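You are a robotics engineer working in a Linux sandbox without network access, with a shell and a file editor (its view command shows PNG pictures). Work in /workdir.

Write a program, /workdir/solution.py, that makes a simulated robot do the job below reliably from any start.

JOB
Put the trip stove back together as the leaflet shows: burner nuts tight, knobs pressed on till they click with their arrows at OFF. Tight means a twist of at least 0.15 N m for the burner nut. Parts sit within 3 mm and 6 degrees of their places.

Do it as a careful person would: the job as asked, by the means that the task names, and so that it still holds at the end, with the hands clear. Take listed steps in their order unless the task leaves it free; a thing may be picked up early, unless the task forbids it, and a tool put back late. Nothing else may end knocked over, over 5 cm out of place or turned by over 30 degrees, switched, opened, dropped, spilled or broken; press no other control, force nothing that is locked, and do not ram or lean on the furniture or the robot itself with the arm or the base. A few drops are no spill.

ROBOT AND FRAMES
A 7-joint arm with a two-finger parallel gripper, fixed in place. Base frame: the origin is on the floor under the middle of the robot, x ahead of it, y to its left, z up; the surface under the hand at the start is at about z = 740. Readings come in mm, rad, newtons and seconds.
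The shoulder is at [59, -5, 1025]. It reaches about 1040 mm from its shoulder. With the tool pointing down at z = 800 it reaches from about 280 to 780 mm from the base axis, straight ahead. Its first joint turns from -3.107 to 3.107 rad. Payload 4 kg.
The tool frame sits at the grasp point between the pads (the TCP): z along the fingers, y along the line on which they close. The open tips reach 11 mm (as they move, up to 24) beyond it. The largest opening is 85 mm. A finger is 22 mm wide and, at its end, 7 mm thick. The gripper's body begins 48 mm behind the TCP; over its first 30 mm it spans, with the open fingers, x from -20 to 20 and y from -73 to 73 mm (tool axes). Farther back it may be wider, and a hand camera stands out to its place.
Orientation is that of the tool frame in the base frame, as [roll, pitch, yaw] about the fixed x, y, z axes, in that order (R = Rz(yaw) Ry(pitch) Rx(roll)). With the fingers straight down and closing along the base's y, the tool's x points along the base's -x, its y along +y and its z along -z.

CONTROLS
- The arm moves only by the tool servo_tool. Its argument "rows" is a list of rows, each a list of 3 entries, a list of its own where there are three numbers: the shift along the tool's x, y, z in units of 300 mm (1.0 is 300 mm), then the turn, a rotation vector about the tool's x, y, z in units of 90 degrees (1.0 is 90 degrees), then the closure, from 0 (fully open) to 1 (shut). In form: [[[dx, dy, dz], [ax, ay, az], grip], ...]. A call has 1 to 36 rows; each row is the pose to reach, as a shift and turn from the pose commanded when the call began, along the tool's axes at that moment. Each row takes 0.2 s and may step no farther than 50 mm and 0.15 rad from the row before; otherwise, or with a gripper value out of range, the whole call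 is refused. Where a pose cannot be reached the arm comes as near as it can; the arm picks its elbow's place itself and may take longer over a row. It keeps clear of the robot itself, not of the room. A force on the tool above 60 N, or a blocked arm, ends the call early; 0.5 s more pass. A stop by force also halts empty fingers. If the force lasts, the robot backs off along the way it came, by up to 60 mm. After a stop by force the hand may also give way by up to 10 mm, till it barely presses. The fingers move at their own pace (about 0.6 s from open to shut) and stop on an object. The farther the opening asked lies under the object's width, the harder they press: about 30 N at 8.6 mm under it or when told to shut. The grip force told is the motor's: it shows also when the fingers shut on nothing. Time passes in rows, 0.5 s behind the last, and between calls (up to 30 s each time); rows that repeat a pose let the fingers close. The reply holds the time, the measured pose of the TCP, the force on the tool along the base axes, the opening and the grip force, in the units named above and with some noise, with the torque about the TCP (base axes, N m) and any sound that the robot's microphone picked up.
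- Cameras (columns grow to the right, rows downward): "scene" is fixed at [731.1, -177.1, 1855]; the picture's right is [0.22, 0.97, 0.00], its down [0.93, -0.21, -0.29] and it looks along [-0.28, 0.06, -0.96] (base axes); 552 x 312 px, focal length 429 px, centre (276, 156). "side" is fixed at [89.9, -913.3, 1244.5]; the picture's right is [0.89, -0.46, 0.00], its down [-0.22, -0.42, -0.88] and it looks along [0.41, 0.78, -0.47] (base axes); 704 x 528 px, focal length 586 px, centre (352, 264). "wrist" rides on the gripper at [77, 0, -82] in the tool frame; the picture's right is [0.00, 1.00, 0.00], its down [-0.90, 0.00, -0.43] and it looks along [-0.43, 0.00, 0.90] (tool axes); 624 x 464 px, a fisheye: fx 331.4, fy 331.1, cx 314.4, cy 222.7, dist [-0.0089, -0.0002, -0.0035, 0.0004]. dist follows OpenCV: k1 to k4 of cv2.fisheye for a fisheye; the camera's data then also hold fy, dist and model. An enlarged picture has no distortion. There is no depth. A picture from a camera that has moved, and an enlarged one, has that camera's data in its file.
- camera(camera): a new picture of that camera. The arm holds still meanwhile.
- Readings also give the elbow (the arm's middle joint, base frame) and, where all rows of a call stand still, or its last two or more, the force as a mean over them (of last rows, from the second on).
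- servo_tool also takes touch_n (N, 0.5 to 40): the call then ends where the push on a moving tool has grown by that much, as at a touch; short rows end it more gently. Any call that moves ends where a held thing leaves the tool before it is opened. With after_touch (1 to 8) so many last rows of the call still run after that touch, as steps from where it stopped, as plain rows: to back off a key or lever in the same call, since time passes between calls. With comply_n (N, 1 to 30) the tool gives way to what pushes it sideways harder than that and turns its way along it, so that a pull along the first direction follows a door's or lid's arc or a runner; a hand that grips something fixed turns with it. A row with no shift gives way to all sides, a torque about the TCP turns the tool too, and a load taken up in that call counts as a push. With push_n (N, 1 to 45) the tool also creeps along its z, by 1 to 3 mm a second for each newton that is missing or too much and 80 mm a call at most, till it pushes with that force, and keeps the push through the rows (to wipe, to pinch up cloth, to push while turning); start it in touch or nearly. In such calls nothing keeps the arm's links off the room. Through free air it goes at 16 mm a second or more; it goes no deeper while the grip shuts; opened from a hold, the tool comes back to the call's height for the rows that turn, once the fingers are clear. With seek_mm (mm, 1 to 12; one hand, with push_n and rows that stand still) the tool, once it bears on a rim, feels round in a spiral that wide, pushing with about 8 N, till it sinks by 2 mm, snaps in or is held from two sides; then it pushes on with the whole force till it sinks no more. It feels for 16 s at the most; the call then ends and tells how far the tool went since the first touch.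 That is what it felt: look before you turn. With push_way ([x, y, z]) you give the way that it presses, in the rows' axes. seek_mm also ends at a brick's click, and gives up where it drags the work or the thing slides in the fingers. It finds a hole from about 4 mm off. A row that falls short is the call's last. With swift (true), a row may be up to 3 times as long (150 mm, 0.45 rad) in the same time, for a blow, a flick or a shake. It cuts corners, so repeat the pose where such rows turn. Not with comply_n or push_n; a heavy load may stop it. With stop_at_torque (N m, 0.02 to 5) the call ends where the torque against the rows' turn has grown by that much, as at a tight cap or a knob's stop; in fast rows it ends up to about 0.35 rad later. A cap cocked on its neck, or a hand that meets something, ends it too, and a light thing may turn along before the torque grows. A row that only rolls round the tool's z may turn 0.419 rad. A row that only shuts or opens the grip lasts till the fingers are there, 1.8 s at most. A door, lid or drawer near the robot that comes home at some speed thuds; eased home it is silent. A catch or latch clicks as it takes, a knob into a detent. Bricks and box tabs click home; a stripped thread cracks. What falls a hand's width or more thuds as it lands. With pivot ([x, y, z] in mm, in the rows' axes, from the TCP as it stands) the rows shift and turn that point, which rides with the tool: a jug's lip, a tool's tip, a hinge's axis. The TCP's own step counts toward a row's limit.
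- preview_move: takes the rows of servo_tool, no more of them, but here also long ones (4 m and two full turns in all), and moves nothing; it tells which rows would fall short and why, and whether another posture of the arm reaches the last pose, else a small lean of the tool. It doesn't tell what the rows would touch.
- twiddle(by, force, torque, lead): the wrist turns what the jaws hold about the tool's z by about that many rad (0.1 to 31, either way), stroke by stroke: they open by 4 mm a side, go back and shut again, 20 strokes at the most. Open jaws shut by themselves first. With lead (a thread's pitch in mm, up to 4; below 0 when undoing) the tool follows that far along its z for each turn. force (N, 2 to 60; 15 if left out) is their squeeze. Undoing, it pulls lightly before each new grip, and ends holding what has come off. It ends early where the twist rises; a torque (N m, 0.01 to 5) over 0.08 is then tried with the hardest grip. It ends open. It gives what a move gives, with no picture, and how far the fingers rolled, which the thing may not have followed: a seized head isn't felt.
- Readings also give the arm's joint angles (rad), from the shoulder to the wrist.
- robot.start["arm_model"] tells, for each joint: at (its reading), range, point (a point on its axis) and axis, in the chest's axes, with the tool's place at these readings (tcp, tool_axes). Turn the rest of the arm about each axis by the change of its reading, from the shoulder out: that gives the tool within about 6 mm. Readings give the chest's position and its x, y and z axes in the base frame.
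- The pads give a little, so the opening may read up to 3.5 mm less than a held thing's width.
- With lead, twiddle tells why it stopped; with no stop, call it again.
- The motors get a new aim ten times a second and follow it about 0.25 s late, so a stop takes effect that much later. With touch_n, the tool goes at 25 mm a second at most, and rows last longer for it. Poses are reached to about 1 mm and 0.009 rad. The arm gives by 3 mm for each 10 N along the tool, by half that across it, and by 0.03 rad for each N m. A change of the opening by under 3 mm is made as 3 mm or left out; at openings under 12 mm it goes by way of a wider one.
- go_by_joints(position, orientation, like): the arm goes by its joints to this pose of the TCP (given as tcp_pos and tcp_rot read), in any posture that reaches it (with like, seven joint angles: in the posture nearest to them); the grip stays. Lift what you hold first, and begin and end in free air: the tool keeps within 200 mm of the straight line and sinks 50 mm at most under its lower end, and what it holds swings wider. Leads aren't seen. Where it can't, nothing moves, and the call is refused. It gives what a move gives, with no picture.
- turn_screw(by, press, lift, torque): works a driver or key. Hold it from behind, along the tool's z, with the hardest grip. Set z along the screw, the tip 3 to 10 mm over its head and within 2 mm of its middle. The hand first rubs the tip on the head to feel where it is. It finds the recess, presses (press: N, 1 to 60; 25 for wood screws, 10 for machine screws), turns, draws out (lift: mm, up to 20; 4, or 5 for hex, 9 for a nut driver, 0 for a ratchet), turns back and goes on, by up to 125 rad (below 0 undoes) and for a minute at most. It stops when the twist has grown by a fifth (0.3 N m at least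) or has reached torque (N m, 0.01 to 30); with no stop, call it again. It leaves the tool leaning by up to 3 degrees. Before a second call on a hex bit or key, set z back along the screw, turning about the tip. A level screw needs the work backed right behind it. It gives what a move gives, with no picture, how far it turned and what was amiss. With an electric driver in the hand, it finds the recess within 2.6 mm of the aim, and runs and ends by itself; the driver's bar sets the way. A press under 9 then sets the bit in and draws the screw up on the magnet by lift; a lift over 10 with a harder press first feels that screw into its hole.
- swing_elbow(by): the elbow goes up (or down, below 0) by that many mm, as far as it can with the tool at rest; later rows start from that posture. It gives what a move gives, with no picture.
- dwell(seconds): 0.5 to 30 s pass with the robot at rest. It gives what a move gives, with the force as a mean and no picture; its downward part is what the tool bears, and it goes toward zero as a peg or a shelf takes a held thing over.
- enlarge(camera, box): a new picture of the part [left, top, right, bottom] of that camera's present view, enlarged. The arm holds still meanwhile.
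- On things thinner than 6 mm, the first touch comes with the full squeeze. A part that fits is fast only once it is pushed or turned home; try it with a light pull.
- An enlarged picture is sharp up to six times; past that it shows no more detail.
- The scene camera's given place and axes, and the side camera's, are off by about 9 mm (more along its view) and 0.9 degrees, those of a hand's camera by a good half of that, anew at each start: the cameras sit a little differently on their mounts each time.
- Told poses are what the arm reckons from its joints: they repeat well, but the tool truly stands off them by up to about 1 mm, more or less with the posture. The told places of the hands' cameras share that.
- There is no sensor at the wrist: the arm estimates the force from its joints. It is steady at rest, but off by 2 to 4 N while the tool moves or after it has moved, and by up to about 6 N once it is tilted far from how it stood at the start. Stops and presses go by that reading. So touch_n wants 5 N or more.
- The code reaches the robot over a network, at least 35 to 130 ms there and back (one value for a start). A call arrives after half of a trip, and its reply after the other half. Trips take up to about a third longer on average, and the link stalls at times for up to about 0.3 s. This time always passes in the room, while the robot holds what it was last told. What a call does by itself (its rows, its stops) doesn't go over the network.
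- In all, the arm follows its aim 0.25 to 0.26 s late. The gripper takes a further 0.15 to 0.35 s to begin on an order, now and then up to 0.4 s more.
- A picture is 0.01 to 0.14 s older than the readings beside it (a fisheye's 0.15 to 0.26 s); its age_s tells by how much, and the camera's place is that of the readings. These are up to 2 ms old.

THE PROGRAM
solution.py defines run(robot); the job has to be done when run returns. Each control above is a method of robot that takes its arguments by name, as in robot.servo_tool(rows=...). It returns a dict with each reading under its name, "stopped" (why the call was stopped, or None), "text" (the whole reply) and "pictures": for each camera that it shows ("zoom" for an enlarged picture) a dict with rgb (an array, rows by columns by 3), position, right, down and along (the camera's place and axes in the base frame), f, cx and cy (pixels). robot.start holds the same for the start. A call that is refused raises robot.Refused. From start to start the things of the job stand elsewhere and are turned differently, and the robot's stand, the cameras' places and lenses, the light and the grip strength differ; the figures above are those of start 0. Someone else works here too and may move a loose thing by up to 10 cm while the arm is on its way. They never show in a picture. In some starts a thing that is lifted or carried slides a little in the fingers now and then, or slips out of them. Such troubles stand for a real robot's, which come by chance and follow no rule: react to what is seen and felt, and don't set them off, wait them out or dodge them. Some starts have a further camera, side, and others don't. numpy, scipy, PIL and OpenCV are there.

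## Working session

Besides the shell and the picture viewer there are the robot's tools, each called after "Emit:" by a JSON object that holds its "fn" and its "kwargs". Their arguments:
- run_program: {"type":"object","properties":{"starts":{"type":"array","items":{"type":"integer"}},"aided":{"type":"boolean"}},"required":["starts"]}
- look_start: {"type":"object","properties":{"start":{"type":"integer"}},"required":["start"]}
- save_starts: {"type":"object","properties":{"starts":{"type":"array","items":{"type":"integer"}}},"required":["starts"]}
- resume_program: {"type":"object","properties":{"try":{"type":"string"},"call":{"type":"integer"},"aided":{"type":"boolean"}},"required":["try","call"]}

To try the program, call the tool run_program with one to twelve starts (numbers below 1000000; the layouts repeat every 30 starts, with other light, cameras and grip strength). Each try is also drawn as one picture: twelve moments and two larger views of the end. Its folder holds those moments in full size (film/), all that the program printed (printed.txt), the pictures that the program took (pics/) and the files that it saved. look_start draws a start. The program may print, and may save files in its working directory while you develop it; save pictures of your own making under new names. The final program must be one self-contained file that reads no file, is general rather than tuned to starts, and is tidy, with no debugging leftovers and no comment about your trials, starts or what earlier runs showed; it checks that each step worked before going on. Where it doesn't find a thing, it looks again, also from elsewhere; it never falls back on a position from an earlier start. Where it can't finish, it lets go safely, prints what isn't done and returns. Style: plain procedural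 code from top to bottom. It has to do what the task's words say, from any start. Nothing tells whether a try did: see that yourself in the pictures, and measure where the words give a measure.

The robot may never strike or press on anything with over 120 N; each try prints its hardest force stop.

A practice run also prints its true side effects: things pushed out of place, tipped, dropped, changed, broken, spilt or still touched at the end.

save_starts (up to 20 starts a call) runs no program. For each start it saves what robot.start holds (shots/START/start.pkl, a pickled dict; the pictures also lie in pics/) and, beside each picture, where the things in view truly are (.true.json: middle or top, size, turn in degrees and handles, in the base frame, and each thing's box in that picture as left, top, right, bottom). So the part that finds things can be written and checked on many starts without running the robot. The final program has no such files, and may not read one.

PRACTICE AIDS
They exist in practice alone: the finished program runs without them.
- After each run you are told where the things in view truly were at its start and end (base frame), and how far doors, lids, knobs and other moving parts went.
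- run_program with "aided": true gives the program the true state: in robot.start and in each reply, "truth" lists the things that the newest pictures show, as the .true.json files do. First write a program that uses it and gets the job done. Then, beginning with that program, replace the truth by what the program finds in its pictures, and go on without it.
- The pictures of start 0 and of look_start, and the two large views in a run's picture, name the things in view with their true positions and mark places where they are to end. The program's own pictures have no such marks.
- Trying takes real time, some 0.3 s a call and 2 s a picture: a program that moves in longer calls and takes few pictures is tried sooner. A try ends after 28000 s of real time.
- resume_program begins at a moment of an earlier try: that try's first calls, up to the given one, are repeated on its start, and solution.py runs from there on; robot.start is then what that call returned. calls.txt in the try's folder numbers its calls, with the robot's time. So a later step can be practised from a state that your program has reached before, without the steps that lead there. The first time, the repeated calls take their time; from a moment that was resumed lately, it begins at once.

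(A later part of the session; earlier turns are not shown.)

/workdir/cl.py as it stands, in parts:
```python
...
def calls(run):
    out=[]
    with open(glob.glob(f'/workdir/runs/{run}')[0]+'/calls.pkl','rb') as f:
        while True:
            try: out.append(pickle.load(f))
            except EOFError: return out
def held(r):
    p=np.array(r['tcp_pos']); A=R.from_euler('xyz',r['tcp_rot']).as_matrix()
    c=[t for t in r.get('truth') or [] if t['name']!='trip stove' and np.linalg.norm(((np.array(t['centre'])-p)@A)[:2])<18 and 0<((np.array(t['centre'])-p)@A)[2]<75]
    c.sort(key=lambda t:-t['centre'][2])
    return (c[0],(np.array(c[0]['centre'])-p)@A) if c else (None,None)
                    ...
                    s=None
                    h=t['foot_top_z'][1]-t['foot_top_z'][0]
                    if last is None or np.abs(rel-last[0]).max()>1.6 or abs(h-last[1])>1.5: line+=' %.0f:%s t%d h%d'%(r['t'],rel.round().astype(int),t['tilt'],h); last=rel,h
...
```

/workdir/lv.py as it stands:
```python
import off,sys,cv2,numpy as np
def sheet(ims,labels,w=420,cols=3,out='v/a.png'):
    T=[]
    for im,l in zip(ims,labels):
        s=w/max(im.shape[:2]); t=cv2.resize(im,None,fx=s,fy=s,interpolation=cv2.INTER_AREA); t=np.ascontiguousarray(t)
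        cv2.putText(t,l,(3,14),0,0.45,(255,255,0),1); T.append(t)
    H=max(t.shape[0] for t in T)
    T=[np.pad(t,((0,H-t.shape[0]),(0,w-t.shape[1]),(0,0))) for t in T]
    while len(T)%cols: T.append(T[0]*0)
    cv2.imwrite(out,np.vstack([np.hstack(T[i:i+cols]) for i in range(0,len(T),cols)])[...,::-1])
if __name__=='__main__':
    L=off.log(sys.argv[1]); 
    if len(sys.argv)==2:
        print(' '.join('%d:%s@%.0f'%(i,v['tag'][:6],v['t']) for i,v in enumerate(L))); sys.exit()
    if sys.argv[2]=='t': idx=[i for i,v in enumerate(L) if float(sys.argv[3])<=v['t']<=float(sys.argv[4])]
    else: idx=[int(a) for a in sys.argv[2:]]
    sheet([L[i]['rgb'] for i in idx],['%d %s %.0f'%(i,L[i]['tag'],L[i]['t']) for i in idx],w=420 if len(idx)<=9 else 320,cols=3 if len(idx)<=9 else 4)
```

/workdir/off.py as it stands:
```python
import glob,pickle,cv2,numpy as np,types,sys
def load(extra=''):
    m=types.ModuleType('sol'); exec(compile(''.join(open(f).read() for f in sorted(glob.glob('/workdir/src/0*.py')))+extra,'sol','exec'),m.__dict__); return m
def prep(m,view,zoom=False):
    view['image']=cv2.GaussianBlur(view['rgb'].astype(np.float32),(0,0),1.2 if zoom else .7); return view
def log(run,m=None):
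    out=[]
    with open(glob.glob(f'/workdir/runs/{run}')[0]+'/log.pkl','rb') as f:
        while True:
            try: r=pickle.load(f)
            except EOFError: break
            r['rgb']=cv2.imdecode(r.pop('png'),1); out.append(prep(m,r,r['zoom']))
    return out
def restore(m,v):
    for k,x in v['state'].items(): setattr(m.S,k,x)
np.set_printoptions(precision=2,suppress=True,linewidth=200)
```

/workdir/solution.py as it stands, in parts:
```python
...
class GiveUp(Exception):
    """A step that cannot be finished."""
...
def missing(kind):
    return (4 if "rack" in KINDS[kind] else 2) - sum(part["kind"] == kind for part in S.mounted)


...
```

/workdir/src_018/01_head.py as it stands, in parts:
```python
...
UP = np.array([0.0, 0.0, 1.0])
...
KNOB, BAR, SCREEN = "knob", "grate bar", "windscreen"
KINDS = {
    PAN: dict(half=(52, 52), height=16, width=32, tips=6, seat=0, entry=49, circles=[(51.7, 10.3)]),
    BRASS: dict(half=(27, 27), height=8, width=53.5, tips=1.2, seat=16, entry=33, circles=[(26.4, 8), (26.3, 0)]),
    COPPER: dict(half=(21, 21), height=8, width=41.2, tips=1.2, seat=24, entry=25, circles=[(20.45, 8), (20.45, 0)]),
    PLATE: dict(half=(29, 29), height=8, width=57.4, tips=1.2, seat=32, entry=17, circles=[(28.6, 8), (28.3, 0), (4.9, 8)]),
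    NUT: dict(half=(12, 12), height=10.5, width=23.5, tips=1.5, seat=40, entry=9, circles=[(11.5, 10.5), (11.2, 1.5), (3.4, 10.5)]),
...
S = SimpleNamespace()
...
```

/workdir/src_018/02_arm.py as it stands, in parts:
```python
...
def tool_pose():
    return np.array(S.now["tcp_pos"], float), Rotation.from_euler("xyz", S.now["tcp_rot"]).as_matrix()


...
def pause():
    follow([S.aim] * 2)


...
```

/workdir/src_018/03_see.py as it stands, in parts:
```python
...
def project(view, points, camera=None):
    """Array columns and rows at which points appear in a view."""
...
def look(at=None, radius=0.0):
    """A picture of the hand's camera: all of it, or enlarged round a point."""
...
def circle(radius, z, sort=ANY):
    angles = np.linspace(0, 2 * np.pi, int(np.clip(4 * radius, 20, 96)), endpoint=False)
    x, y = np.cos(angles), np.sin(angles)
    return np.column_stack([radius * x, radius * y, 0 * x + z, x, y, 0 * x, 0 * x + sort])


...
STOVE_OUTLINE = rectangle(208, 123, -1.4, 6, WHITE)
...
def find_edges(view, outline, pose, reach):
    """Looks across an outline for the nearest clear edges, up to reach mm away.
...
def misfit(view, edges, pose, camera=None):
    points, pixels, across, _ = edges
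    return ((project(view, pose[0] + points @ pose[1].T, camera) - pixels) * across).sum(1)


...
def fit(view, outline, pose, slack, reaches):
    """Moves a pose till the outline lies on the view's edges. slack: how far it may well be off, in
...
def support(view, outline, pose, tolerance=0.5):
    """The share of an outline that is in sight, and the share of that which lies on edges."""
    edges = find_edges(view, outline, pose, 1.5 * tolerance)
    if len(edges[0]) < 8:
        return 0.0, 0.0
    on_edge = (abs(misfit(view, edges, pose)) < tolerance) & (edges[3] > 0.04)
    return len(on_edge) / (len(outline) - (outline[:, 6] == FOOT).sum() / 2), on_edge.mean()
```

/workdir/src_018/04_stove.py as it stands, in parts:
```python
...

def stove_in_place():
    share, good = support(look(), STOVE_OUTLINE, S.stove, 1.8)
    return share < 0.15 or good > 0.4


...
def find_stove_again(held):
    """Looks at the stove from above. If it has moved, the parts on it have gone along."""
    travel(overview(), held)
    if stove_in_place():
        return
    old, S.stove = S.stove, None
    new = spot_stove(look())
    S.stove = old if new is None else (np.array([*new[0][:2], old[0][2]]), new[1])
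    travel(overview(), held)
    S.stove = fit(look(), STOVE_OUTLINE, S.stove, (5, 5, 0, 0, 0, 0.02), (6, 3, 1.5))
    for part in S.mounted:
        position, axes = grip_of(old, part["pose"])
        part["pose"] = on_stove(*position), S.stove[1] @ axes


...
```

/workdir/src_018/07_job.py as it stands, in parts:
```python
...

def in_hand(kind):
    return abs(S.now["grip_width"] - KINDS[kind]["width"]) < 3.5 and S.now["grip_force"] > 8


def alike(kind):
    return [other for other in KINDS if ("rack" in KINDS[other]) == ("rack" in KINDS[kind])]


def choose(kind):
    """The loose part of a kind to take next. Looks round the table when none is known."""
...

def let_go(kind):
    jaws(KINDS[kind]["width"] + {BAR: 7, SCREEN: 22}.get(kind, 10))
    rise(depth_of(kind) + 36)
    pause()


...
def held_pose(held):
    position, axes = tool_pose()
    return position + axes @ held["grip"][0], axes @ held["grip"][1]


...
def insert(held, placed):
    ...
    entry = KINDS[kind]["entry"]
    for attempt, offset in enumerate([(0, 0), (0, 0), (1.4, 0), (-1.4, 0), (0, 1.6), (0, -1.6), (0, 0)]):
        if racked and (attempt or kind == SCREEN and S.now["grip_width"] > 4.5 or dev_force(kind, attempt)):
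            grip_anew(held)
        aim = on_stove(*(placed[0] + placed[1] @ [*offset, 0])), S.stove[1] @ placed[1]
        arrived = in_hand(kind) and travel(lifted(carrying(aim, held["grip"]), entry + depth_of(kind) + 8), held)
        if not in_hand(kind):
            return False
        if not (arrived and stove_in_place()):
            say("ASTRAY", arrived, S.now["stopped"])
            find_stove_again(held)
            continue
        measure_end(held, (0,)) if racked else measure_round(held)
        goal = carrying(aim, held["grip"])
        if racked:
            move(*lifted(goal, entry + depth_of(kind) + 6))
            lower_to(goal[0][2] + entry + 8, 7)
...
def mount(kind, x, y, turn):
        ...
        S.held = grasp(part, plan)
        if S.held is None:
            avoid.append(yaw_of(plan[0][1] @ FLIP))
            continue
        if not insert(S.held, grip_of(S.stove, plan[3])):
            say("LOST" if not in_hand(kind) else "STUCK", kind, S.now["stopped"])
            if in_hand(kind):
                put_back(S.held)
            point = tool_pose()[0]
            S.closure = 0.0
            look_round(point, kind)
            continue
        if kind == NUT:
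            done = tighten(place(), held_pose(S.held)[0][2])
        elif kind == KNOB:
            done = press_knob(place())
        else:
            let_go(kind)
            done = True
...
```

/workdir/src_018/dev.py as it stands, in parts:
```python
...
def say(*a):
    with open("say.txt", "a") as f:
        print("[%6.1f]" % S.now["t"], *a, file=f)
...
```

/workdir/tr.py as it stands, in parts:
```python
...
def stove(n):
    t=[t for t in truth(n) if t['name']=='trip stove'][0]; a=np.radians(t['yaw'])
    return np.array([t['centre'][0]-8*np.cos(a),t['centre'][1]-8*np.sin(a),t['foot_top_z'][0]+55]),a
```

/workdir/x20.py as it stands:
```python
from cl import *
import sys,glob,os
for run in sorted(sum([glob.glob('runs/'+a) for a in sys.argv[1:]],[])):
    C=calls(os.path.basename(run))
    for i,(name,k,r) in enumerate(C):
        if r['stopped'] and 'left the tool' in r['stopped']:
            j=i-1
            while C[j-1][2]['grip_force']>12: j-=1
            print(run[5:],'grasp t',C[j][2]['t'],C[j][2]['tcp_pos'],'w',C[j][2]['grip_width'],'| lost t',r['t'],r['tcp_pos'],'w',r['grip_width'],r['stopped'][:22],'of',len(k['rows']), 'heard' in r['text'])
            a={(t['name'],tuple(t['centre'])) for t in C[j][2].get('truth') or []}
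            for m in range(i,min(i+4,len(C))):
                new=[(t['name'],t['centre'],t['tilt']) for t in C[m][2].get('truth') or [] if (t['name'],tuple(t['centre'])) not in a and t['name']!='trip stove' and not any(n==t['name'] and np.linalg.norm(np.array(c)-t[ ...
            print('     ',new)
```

```bash
cd /workdir && cat cl.py; python3 x20.py '019*' '016*' '017*' '018*' | cut -c1-260; python3 - <<'E'
from cl import *
for name,k,r in calls('019_start7'):
    if 1129<r['t']<1145:
        print(r['t'],r['grip_force'],r['grip_width'],r['stopped'],r['text'].split('1.0]]')[-1][:200].replace('\n','|'),[(t['centre'],t['tilt'],t['foot_top_z'],t.get('size')) for t in r['truth'] if 'screen' in t['name'] and t['centre'][1]<-300])
E
```

```text
import pickle,glob,numpy as np
from scipy.spatial.transform import Rotation as R
np.set_printoptions(precision=1,suppress=True,linewidth=200)
def calls(run):
    out=[]
    with open(glob.glob(f'/workdir/runs/{run}')[0]+'/calls.pkl','rb') as f:
        while True:
            try: out.append(pickle.load(f))
            except EOFError: return out
def held(r):
    p=np.array(r['tcp_pos']); A=R.from_euler('xyz',r['tcp_rot']).as_matrix()
    c=[t for t in r.get('truth') or [] if t['name']!='trip stove' and np.linalg.norm(((np.array(t['centre'])-p)@A)[:2])<18 and 0<((np.array(t['centre'])-p)@A)[2]<75]
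    c.sort(key=lambda t:-t['centre'][2])
    return (c[0],(np.array(c[0]['centre'])-p)@A) if c else (None,None)
if __name__=='__main__':
    import sys
    for run in sys.argv[1:]:
        print('==',run); line=''; 
        for name,k,r in calls(run):
            if r['grip_force']>12 and name=='servo_tool':
                t,rel=held(r)
                if t is None: s='-'
                else:
                    if not line: line='%.0f %s w%.1f:'%(r['t'],t['name'][-6:],r['grip_width']); last=None
                    s=None
                    h=t['foot_top_z'][1]-t['foot_top_z'][0]
                    if last is None or np.abs(rel-last[0]).max()>1.6 or abs(h-last[1])>1.5: line+=' %.0f:%s t%d h%d'%(r['t'],rel.round().astype(int),t['tilt'],h); last=rel,h
            elif line: print(line); line=''
        if line: print(line)
016_start1 grasp t 149.9 [682.2, 277.5, 761.4] w 54.0 | lost t 151.4 [682.6, 277.4, 821.5] w 21.8 stopped in row 4: the  of 15 False
      []
016_start13 grasp t 759.4 [309.5, -274.0, 812.7] w 9.7 | lost t 761.1 [309.9, -274.4, 841.4] w 0.0 stopped in row 3: the  of 3 False
      []
016_start4 grasp t 94.1 [402.8, 168.1, 769.5] w 31.2 | lost t 95.5 [403.4, 168.5, 868.7] w 0.0 stopped in row 4: the  of 15 False
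      []
016_start4 grasp t 252.7 [248.3, -337.4, 760.6] w 58.1 | lost t 254.8 [303.4, -273.5, 836.2] w 37.7 stopped in row 8: the  of 21 False
      [('black burner plate', [280.0, -303.0, 744.0], 0)]
016_start7 grasp t 444.7 [319.4, 192.2, 765.1] w 23.5 | lost t 446.8 [396.0, 147.6, 864.3] w 0.0 stopped in row 7: the  of 12 False
      []
017_start6 grasp t 507.5 [620.8, -396.8, 836.7] w 20.0 | lost t 508.9 [620.3, -396.6, 831.9] w 0.0 stopped in row 1: the  of 1 False
      [('green windscreen', [592.0, -366.0, 775.0], 89)]
019_start13 grasp t 74.0 [248.3, 362.9, 769.0] w 31.2 | lost t 76.2 [294.7, 264.0, 868.9] w 0.0 stopped in row 8: the  of 21 False
      [('drip pan', [275.0, 297.0, 748.0], 0)]
019_start13 grasp t 90.3 [275.0, 295.9, 769.0] w 31.2 | lost t 92.0 [287.9, 270.5, 869.7] w 0.0 stopped in row 6: the  of 19 True
      [('drip pan', [275.0, 298.0, 748.0], 0)]
019_start13 grasp t 188.8 [339.6, 596.4, 760.8] w 52.8 | lost t 191.3 [366.9, 486.2, 801.7] w 0.0 stopped in row 8: the  of 27 False
      [('brass flame ring', [351.0, 536.0, 744.0], 0)]
019_start4 grasp t 103.4 [402.7, 168.3, 769.2] w 31.2 | lost t 104.6 [401.9, 168.5, 870.3] w 0.0 stopped in row 4: the  of 16 False
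      [('drip pan', [401.0, 171.0, 748.0], 0)]
019_start4 grasp t 192.8 [239.1, 387.3, 763.1] w 40.3 | lost t 196.1 [323.1, 180.9, 816.6] w 29.5 stopped in row 15: the of 36 False
      [('copper simmer ring', [309.0, 216.0, 744.0], 0)]
019_start7 grasp t 161.5 [628.4, 472.1, 762.9] w 54.0 | lost t 164.2 [576.2, 307.6, 833.7] w 0.0 stopped in row 10: the of 21 False
      [('brass flame ring', [583.0, 348.0, 757.0], 32)]
019_start7 grasp t 252.7 [504.3, 450.5, 764.4] w 40.9 | lost t 254.1 [504.3, 421.7, 790.9] w 16.5 stopped in row 5: the  of 23 False
      []
1129.9 0.0 19.9 None  [([601.0, -350.0, 802.0], 2, [748.0, 856.0], [180.0, 6.0, 108.0])]
1131.1 32.5 3.1 None  [([602.0, -350.0, 802.0], 1, [748.0, 856.0], [180.0, 6.0, 108.0])]
1132.3 3.5 3.1 None  [([599.0, -349.0, 827.0], 1, [773.0, 882.0], [180.0, 6.0, 108.0])]
1137.3 0.1 85.1 None |heard: thud [([603.0, -345.0, 769.0], 88, [765.0, 774.0], [180.0, 6.0, 108.0])]
1141.6 0.0 85.1 None  [([603.0, -345.0, 769.0], 88, [765.0, 774.0], [180.0, 6.0, 108.0])]
```

```bash
cd /workdir && python3 lv.py 019_start7 t 1115 1200
```

```text
(no output)
```

View /workdir/v/a.png

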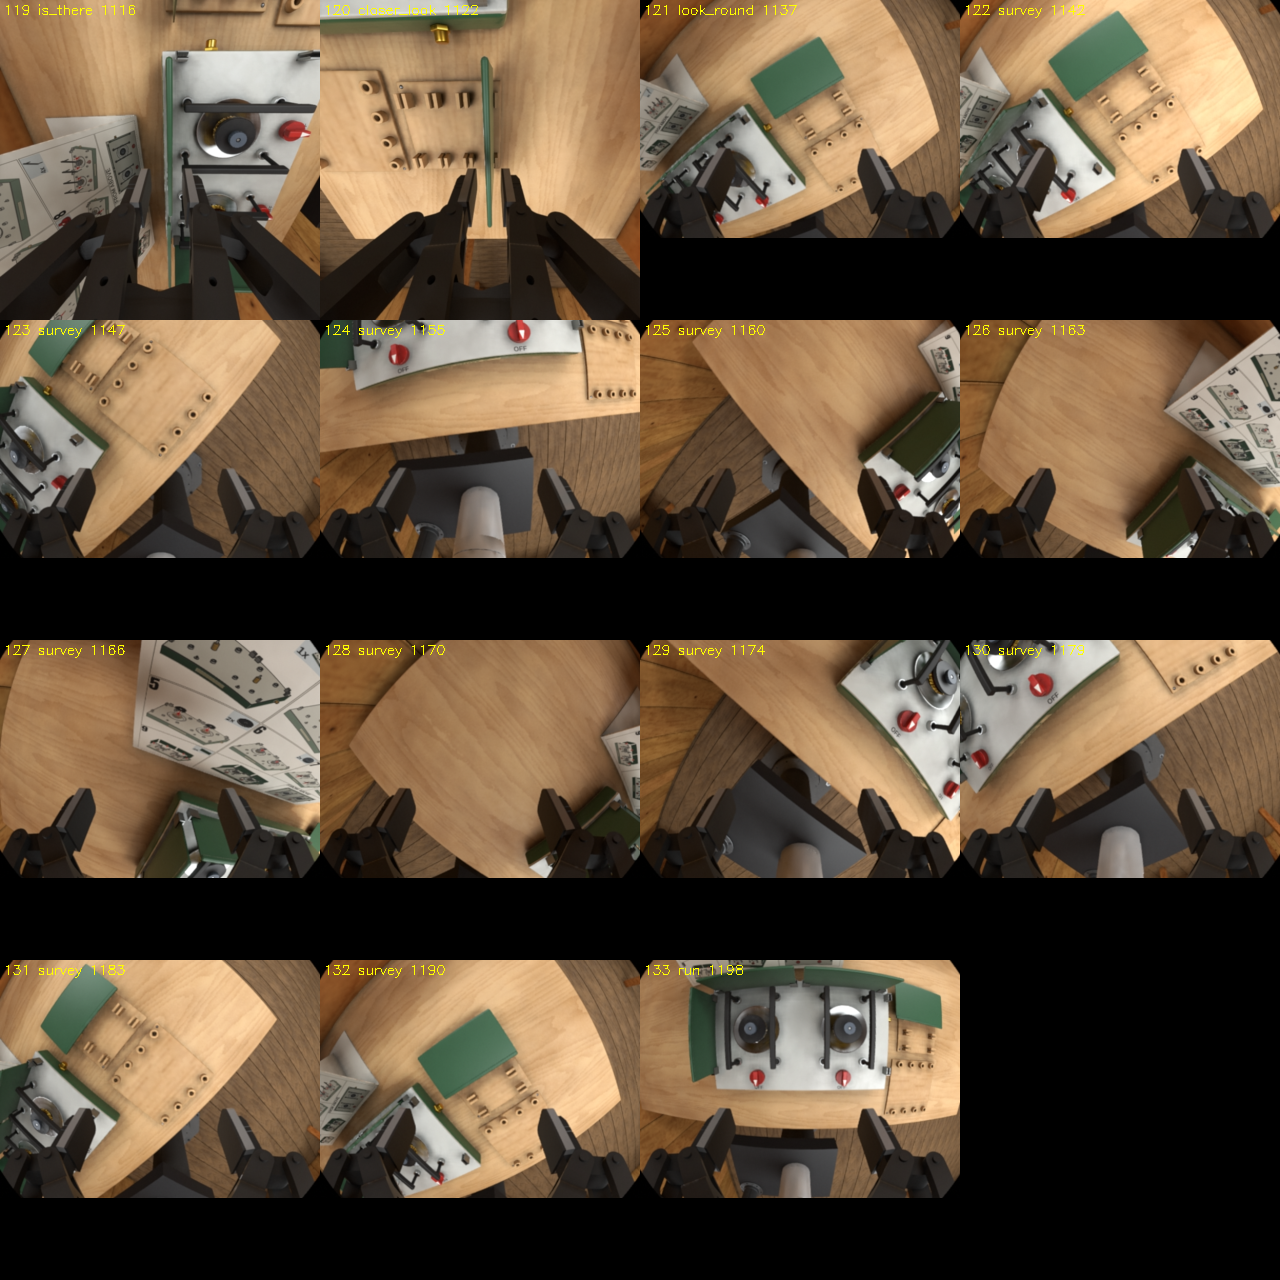

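```bash
cd /workdir && cat off.py; cat > x24.py <<'E'
import off,sys,cv2,numpy as np,lv
from off import *
ims=[];labs=[]
for run in sys.argv[1:]:
    L=off.log(run)
    last=None
    for i,v in enumerate(L):
        if v['tag']=='stove_in_place':
            off.use(v)
            sh,g=M.support(v,M.STOVE_OUTLINE,M.S.stove,1.8)
            n=len(M.S.mounted)
            if g<0.6 and (run,n)!=last:
                last=run,n
                print(run,i,v['t'],n,'%.2f %.2f'%(sh,g))
                im=v['rgb'].copy()
                e=M.find_edges(v,M.STOVE_OUTLINE,M.S.stove,2.7)
                ok=(abs(M.misfit(v,e,M.S.stove))<1.8)&(e[3]>0.04)
                for p,o in zip(M.project(v,M.S.stove[0]+e[0]@M.S.stove[1].T),ok): cv2.circle(im,(int(p[0]),int(p[1])),2,(0,255,0) if o else (255,0,0),-1)
                ims.append(im);labs.append('%s %d %.2f'%(run,n,g))
lv.sheet(ims[:9],labs[:9])
E
```

```text
import glob,pickle,cv2,numpy as np,types,sys
def load(extra=''):
    m=types.ModuleType('sol'); exec(compile(''.join(open(f).read() for f in sorted(glob.glob('/workdir/src/0*.py')))+extra,'sol','exec'),m.__dict__); return m
def prep(m,view,zoom=False):
    view['image']=cv2.GaussianBlur(view['rgb'].astype(np.float32),(0,0),1.2 if zoom else .7); return view
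def log(run,m=None):
    out=[]
    with open(glob.glob(f'/workdir/runs/{run}')[0]+'/log.pkl','rb') as f:
        while True:
            try: r=pickle.load(f)
            except EOFError: break
            r['rgb']=cv2.imdecode(r.pop('png'),1); out.append(prep(m,r,r['zoom']))
    return out
def restore(m,v):
    for k,x in v['state'].items(): setattr(m.S,k,x)
np.set_printoptions(precision=2,suppress=True,linewidth=200)
```

```bash
cd /workdir && sed -i 's/off.use(v)/off.restore(M,v)/; s/^ims=\[\];labs=\[\]/M=off.load();ims=[];labs=[]/' x24.py && python3 x24.py 019_start0 019_start10 019_start12 019_start3 019_start13 019_start16
```

```text
019_start0 104 1037.2 19 0.69 0.39
019_start10 104 1054.2 19 0.64 0.39
019_start12 96 1008.1 17 0.54 0.36
019_start12 113 1155.0 19 0.47 0.23
019_start16 102 983.7 17 0.53 0.60
019_start16 110 1043.7 19 0.67 0.53
```

View /workdir/v/a.png

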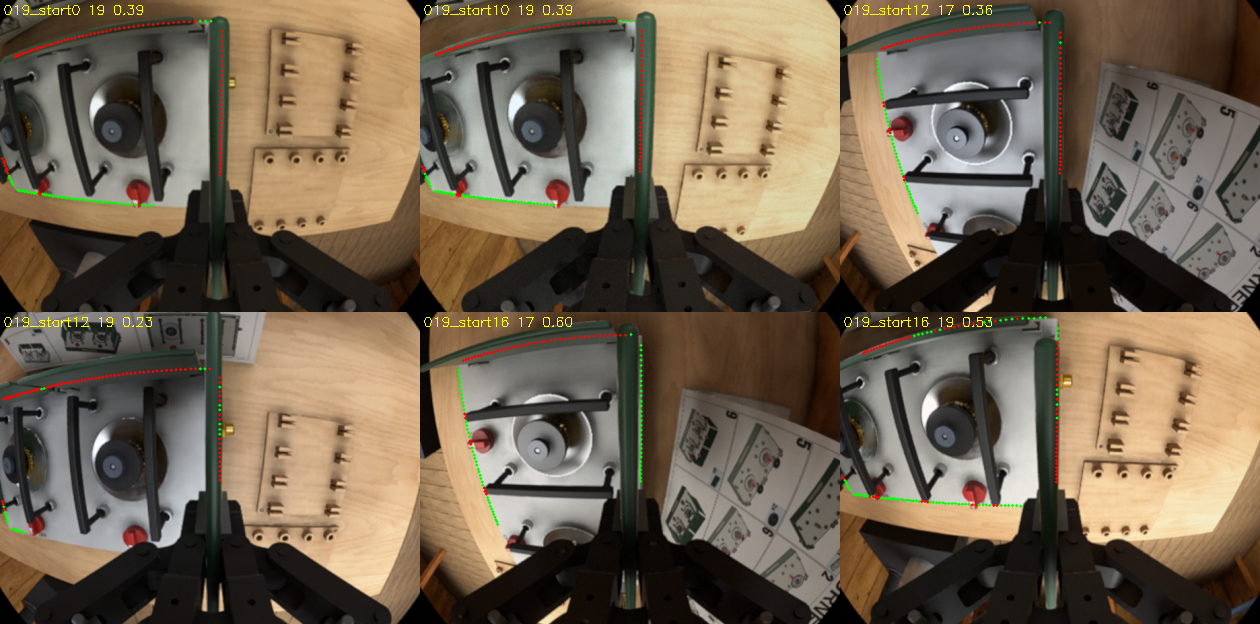

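```bash
cd /workdir && python3 - <<'E'
import re
p='src/04_stove.py'; s=open(p).read()
s=s.replace('''def stove_in_place():
    share, good = support(look(), STOVE_OUTLINE, S.stove, 1.8)
    return share < 0.15 or good > 0.4
''','''def open_outline(view, held):
    """The stretches of the stove's outline that no screen hides."""
    points = S.stove[0] + STOVE_OUTLINE[:, :3] @ S.stove[1].T
    lines = points[:, None] + (view["camera"][0] - points)[:, None] * np.linspace(0, 1, 80)[:, None]
    screens = [part["pose"] for part in S.mounted if part["kind"] == SCREEN]
    screens += [held_pose(held)] if held is not None and held["kind"] == SCREEN else []
    hidden = np.zeros(len(points), bool)
    for position, axes in screens:
        hidden |= (abs((lines - position) @ axes - 54 * UP) < [94, 6, 58]).all(-1).any(-1)
    return STOVE_OUTLINE[~hidden]


def stove_in_place(held):
    view = look()
    outline = open_outline(view, held)
    share, good = support(view, outline, S.stove, 1.8)
    return share * len(outline) < 25 or good > 0.4
''')
s=s.replace('''    if stove_in_place():
        return
''','''    if stove_in_place(held):
        return
''')
s=s.replace('''    S.stove = fit(look(), STOVE_OUTLINE, S.stove, (5, 5, 0, 0, 0, 0.02), (6, 3, 1.5))
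''','''    view = look()
    S.stove = fit(view, open_outline(view, held), S.stove, (5, 5, 0, 0, 0, 0.02), (6, 3, 1.5))
''')
open(p,'w').write(s)
p='src/07_job.py'; s=open(p).read()
s=s.replace('''        if not (arrived and stove_in_place()):''','''        if not arrived or not attempt and not stove_in_place(held):''')
s=s.replace('''def in_hand(kind):
    return abs(S.now["grip_width"] - KINDS[kind]["width"]) < 3.5 and S.now["grip_force"] > 8
''','''def in_hand(kind):
    """Whether the shut jaws are on a part of a kind. If they seem not to be, they are read once more at rest."""
    for _ in range(2):
        if abs(S.now["grip_width"] - KINDS[kind]["width"]) < min(3.5, KINDS[kind]["width"]) - 0.3 and S.now["grip_force"] > 8:
            return True
        pause()
        say("unsure", kind, S.now["grip_width"], S.now["grip_force"])
    return False
''')
s=s.replace('''            point = tool_pose()[0]
            S.closure = 0.0
''','''            else:
                let_go(kind)
            point = tool_pose()[0]
            S.closure = 0.0
''')
open(p,'w').write(s)
E
grep -n "width=3.5" src/01_head.py; cat > x24.py <<'E'
import off,sys,cv2,numpy as np
M=off.load()
for run in sys.argv[1:]:
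    L=off.log(run); out=[]
    for i,v in enumerate(L):
        if v['tag']=='stove_in_place':
            off.restore(M,v)
            M.tool_pose=lambda: v['tool']
            o=M.open_outline(v,M.S.held)
            sh,g=M.support(v,o,M.S.stove,1.8)
            out.append('%d:%.2f'%(sh*len(o),g))
    print(run,' '.join(out[:26]))
E
python3 x24.py 019_start0 019_start10 019_start12 019_start16; cat src/t3.py
```

```text
55:    SCREEN: dict(half=(90, 3), height=108, width=3.5, tips=61, seat=0, entry=24, rack=8, rounding=3),
019_start0 117:0.85 113:0.84 117:0.95 111:0.95 110:0.95 109:0.94 106:0.91 115:0.94 100:0.87 107:0.93 48:0.62 81:0.81 99:0.94 134:0.90 139:0.68 106:0.86 100:0.92 48:0.96 79:0.94 59:0.95 103:0.93 62:0.94
019_start10 115:0.84 105:0.83 118:0.95 107:0.95 113:0.93 89:0.92 118:0.93 110:0.95 108:0.93 101:0.94 73:0.86 55:0.78 87:0.93 131:0.89 141:0.70 106:0.87 96:0.95 46:0.93 83:0.92 55:0.93 104:0.92 54:0.94 103:0.93 55:0.93 103:0.90 56:0.93
019_start12 111:0.83 106:0.82 113:0.92 110:0.94 110:0.94 90:0.93 115:0.92 109:0.94 107:0.94 102:0.94 69:0.84 80:0.82 96:0.93 131:0.90 138:0.91 101:0.90 96:0.97 46:0.87 157:0.92 46:0.89 159:0.91 46:0.87 157:0.92 46:0.87 74:0.84 13:1.00
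019_start16 113:0.82 107:0.83 113:0.94 108:0.94 110:0.95 106:0.94 117:0.93 113:0.96 109:0.92 103:0.93 82:0.89 68:0.76 93:0.92 130:0.91 137:0.82 97:0.89 96:0.91 46:0.85 76:0.87 69:0.83
def dev_steps(s):
    return [s[0], s[2], s[4], s[6], s[8], s[10], s[12], s[16], s[17], s[18], s[19]]
def dev_force(kind, attempt):
    return attempt == 0 and sum(p["kind"] == kind for p in S.mounted) == (0 if kind == BAR else 2)
```

```bash
cd /workdir && python3 - <<'E'
p='src/07_job.py'; s=open(p).read()
s=s.replace('''    for _ in range(2):
        if abs(S.now["grip_width"] - KINDS[kind]["width"]) < min(3.5, KINDS[kind]["width"]) - 0.3 and S.now["grip_force"] > 8:
            return True
        pause()
        say("unsure", kind, S.now["grip_width"], S.now["grip_force"])
    return False
''','''    def felt():
        return abs(S.now["grip_width"] - KINDS[kind]["width"]) < 3.5 and S.now["grip_width"] > 1.5 and S.now["grip_force"] > 8

    if not felt():
        say("unsure", kind, S.now["grip_width"], S.now["grip_force"])
        pause()
    return felt()
''')
open(p,'w').write(s)
E
cat > src/t4.py <<'E'
def dev_steps(s):
    return s[12:]
def choose(kind):
    known = sorted((part for part in S.loose if part["kind"] == kind), key=lambda part: -part["score"])
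    if known:
        return min(known[:missing(kind)], key=lambda part: np.linalg.norm(part["pose"][0] - S.shoulder) - 60 * part["score"])
    raise GiveUp(f"no loose {kind} was found")
FIRST_SURVEY = FIRST_SURVEY[:2]
def find_leaflet(views):
    pass
E
cat src/0*.py src/dev.py src/t4.py > solution.py
```

```text
(no output)
```

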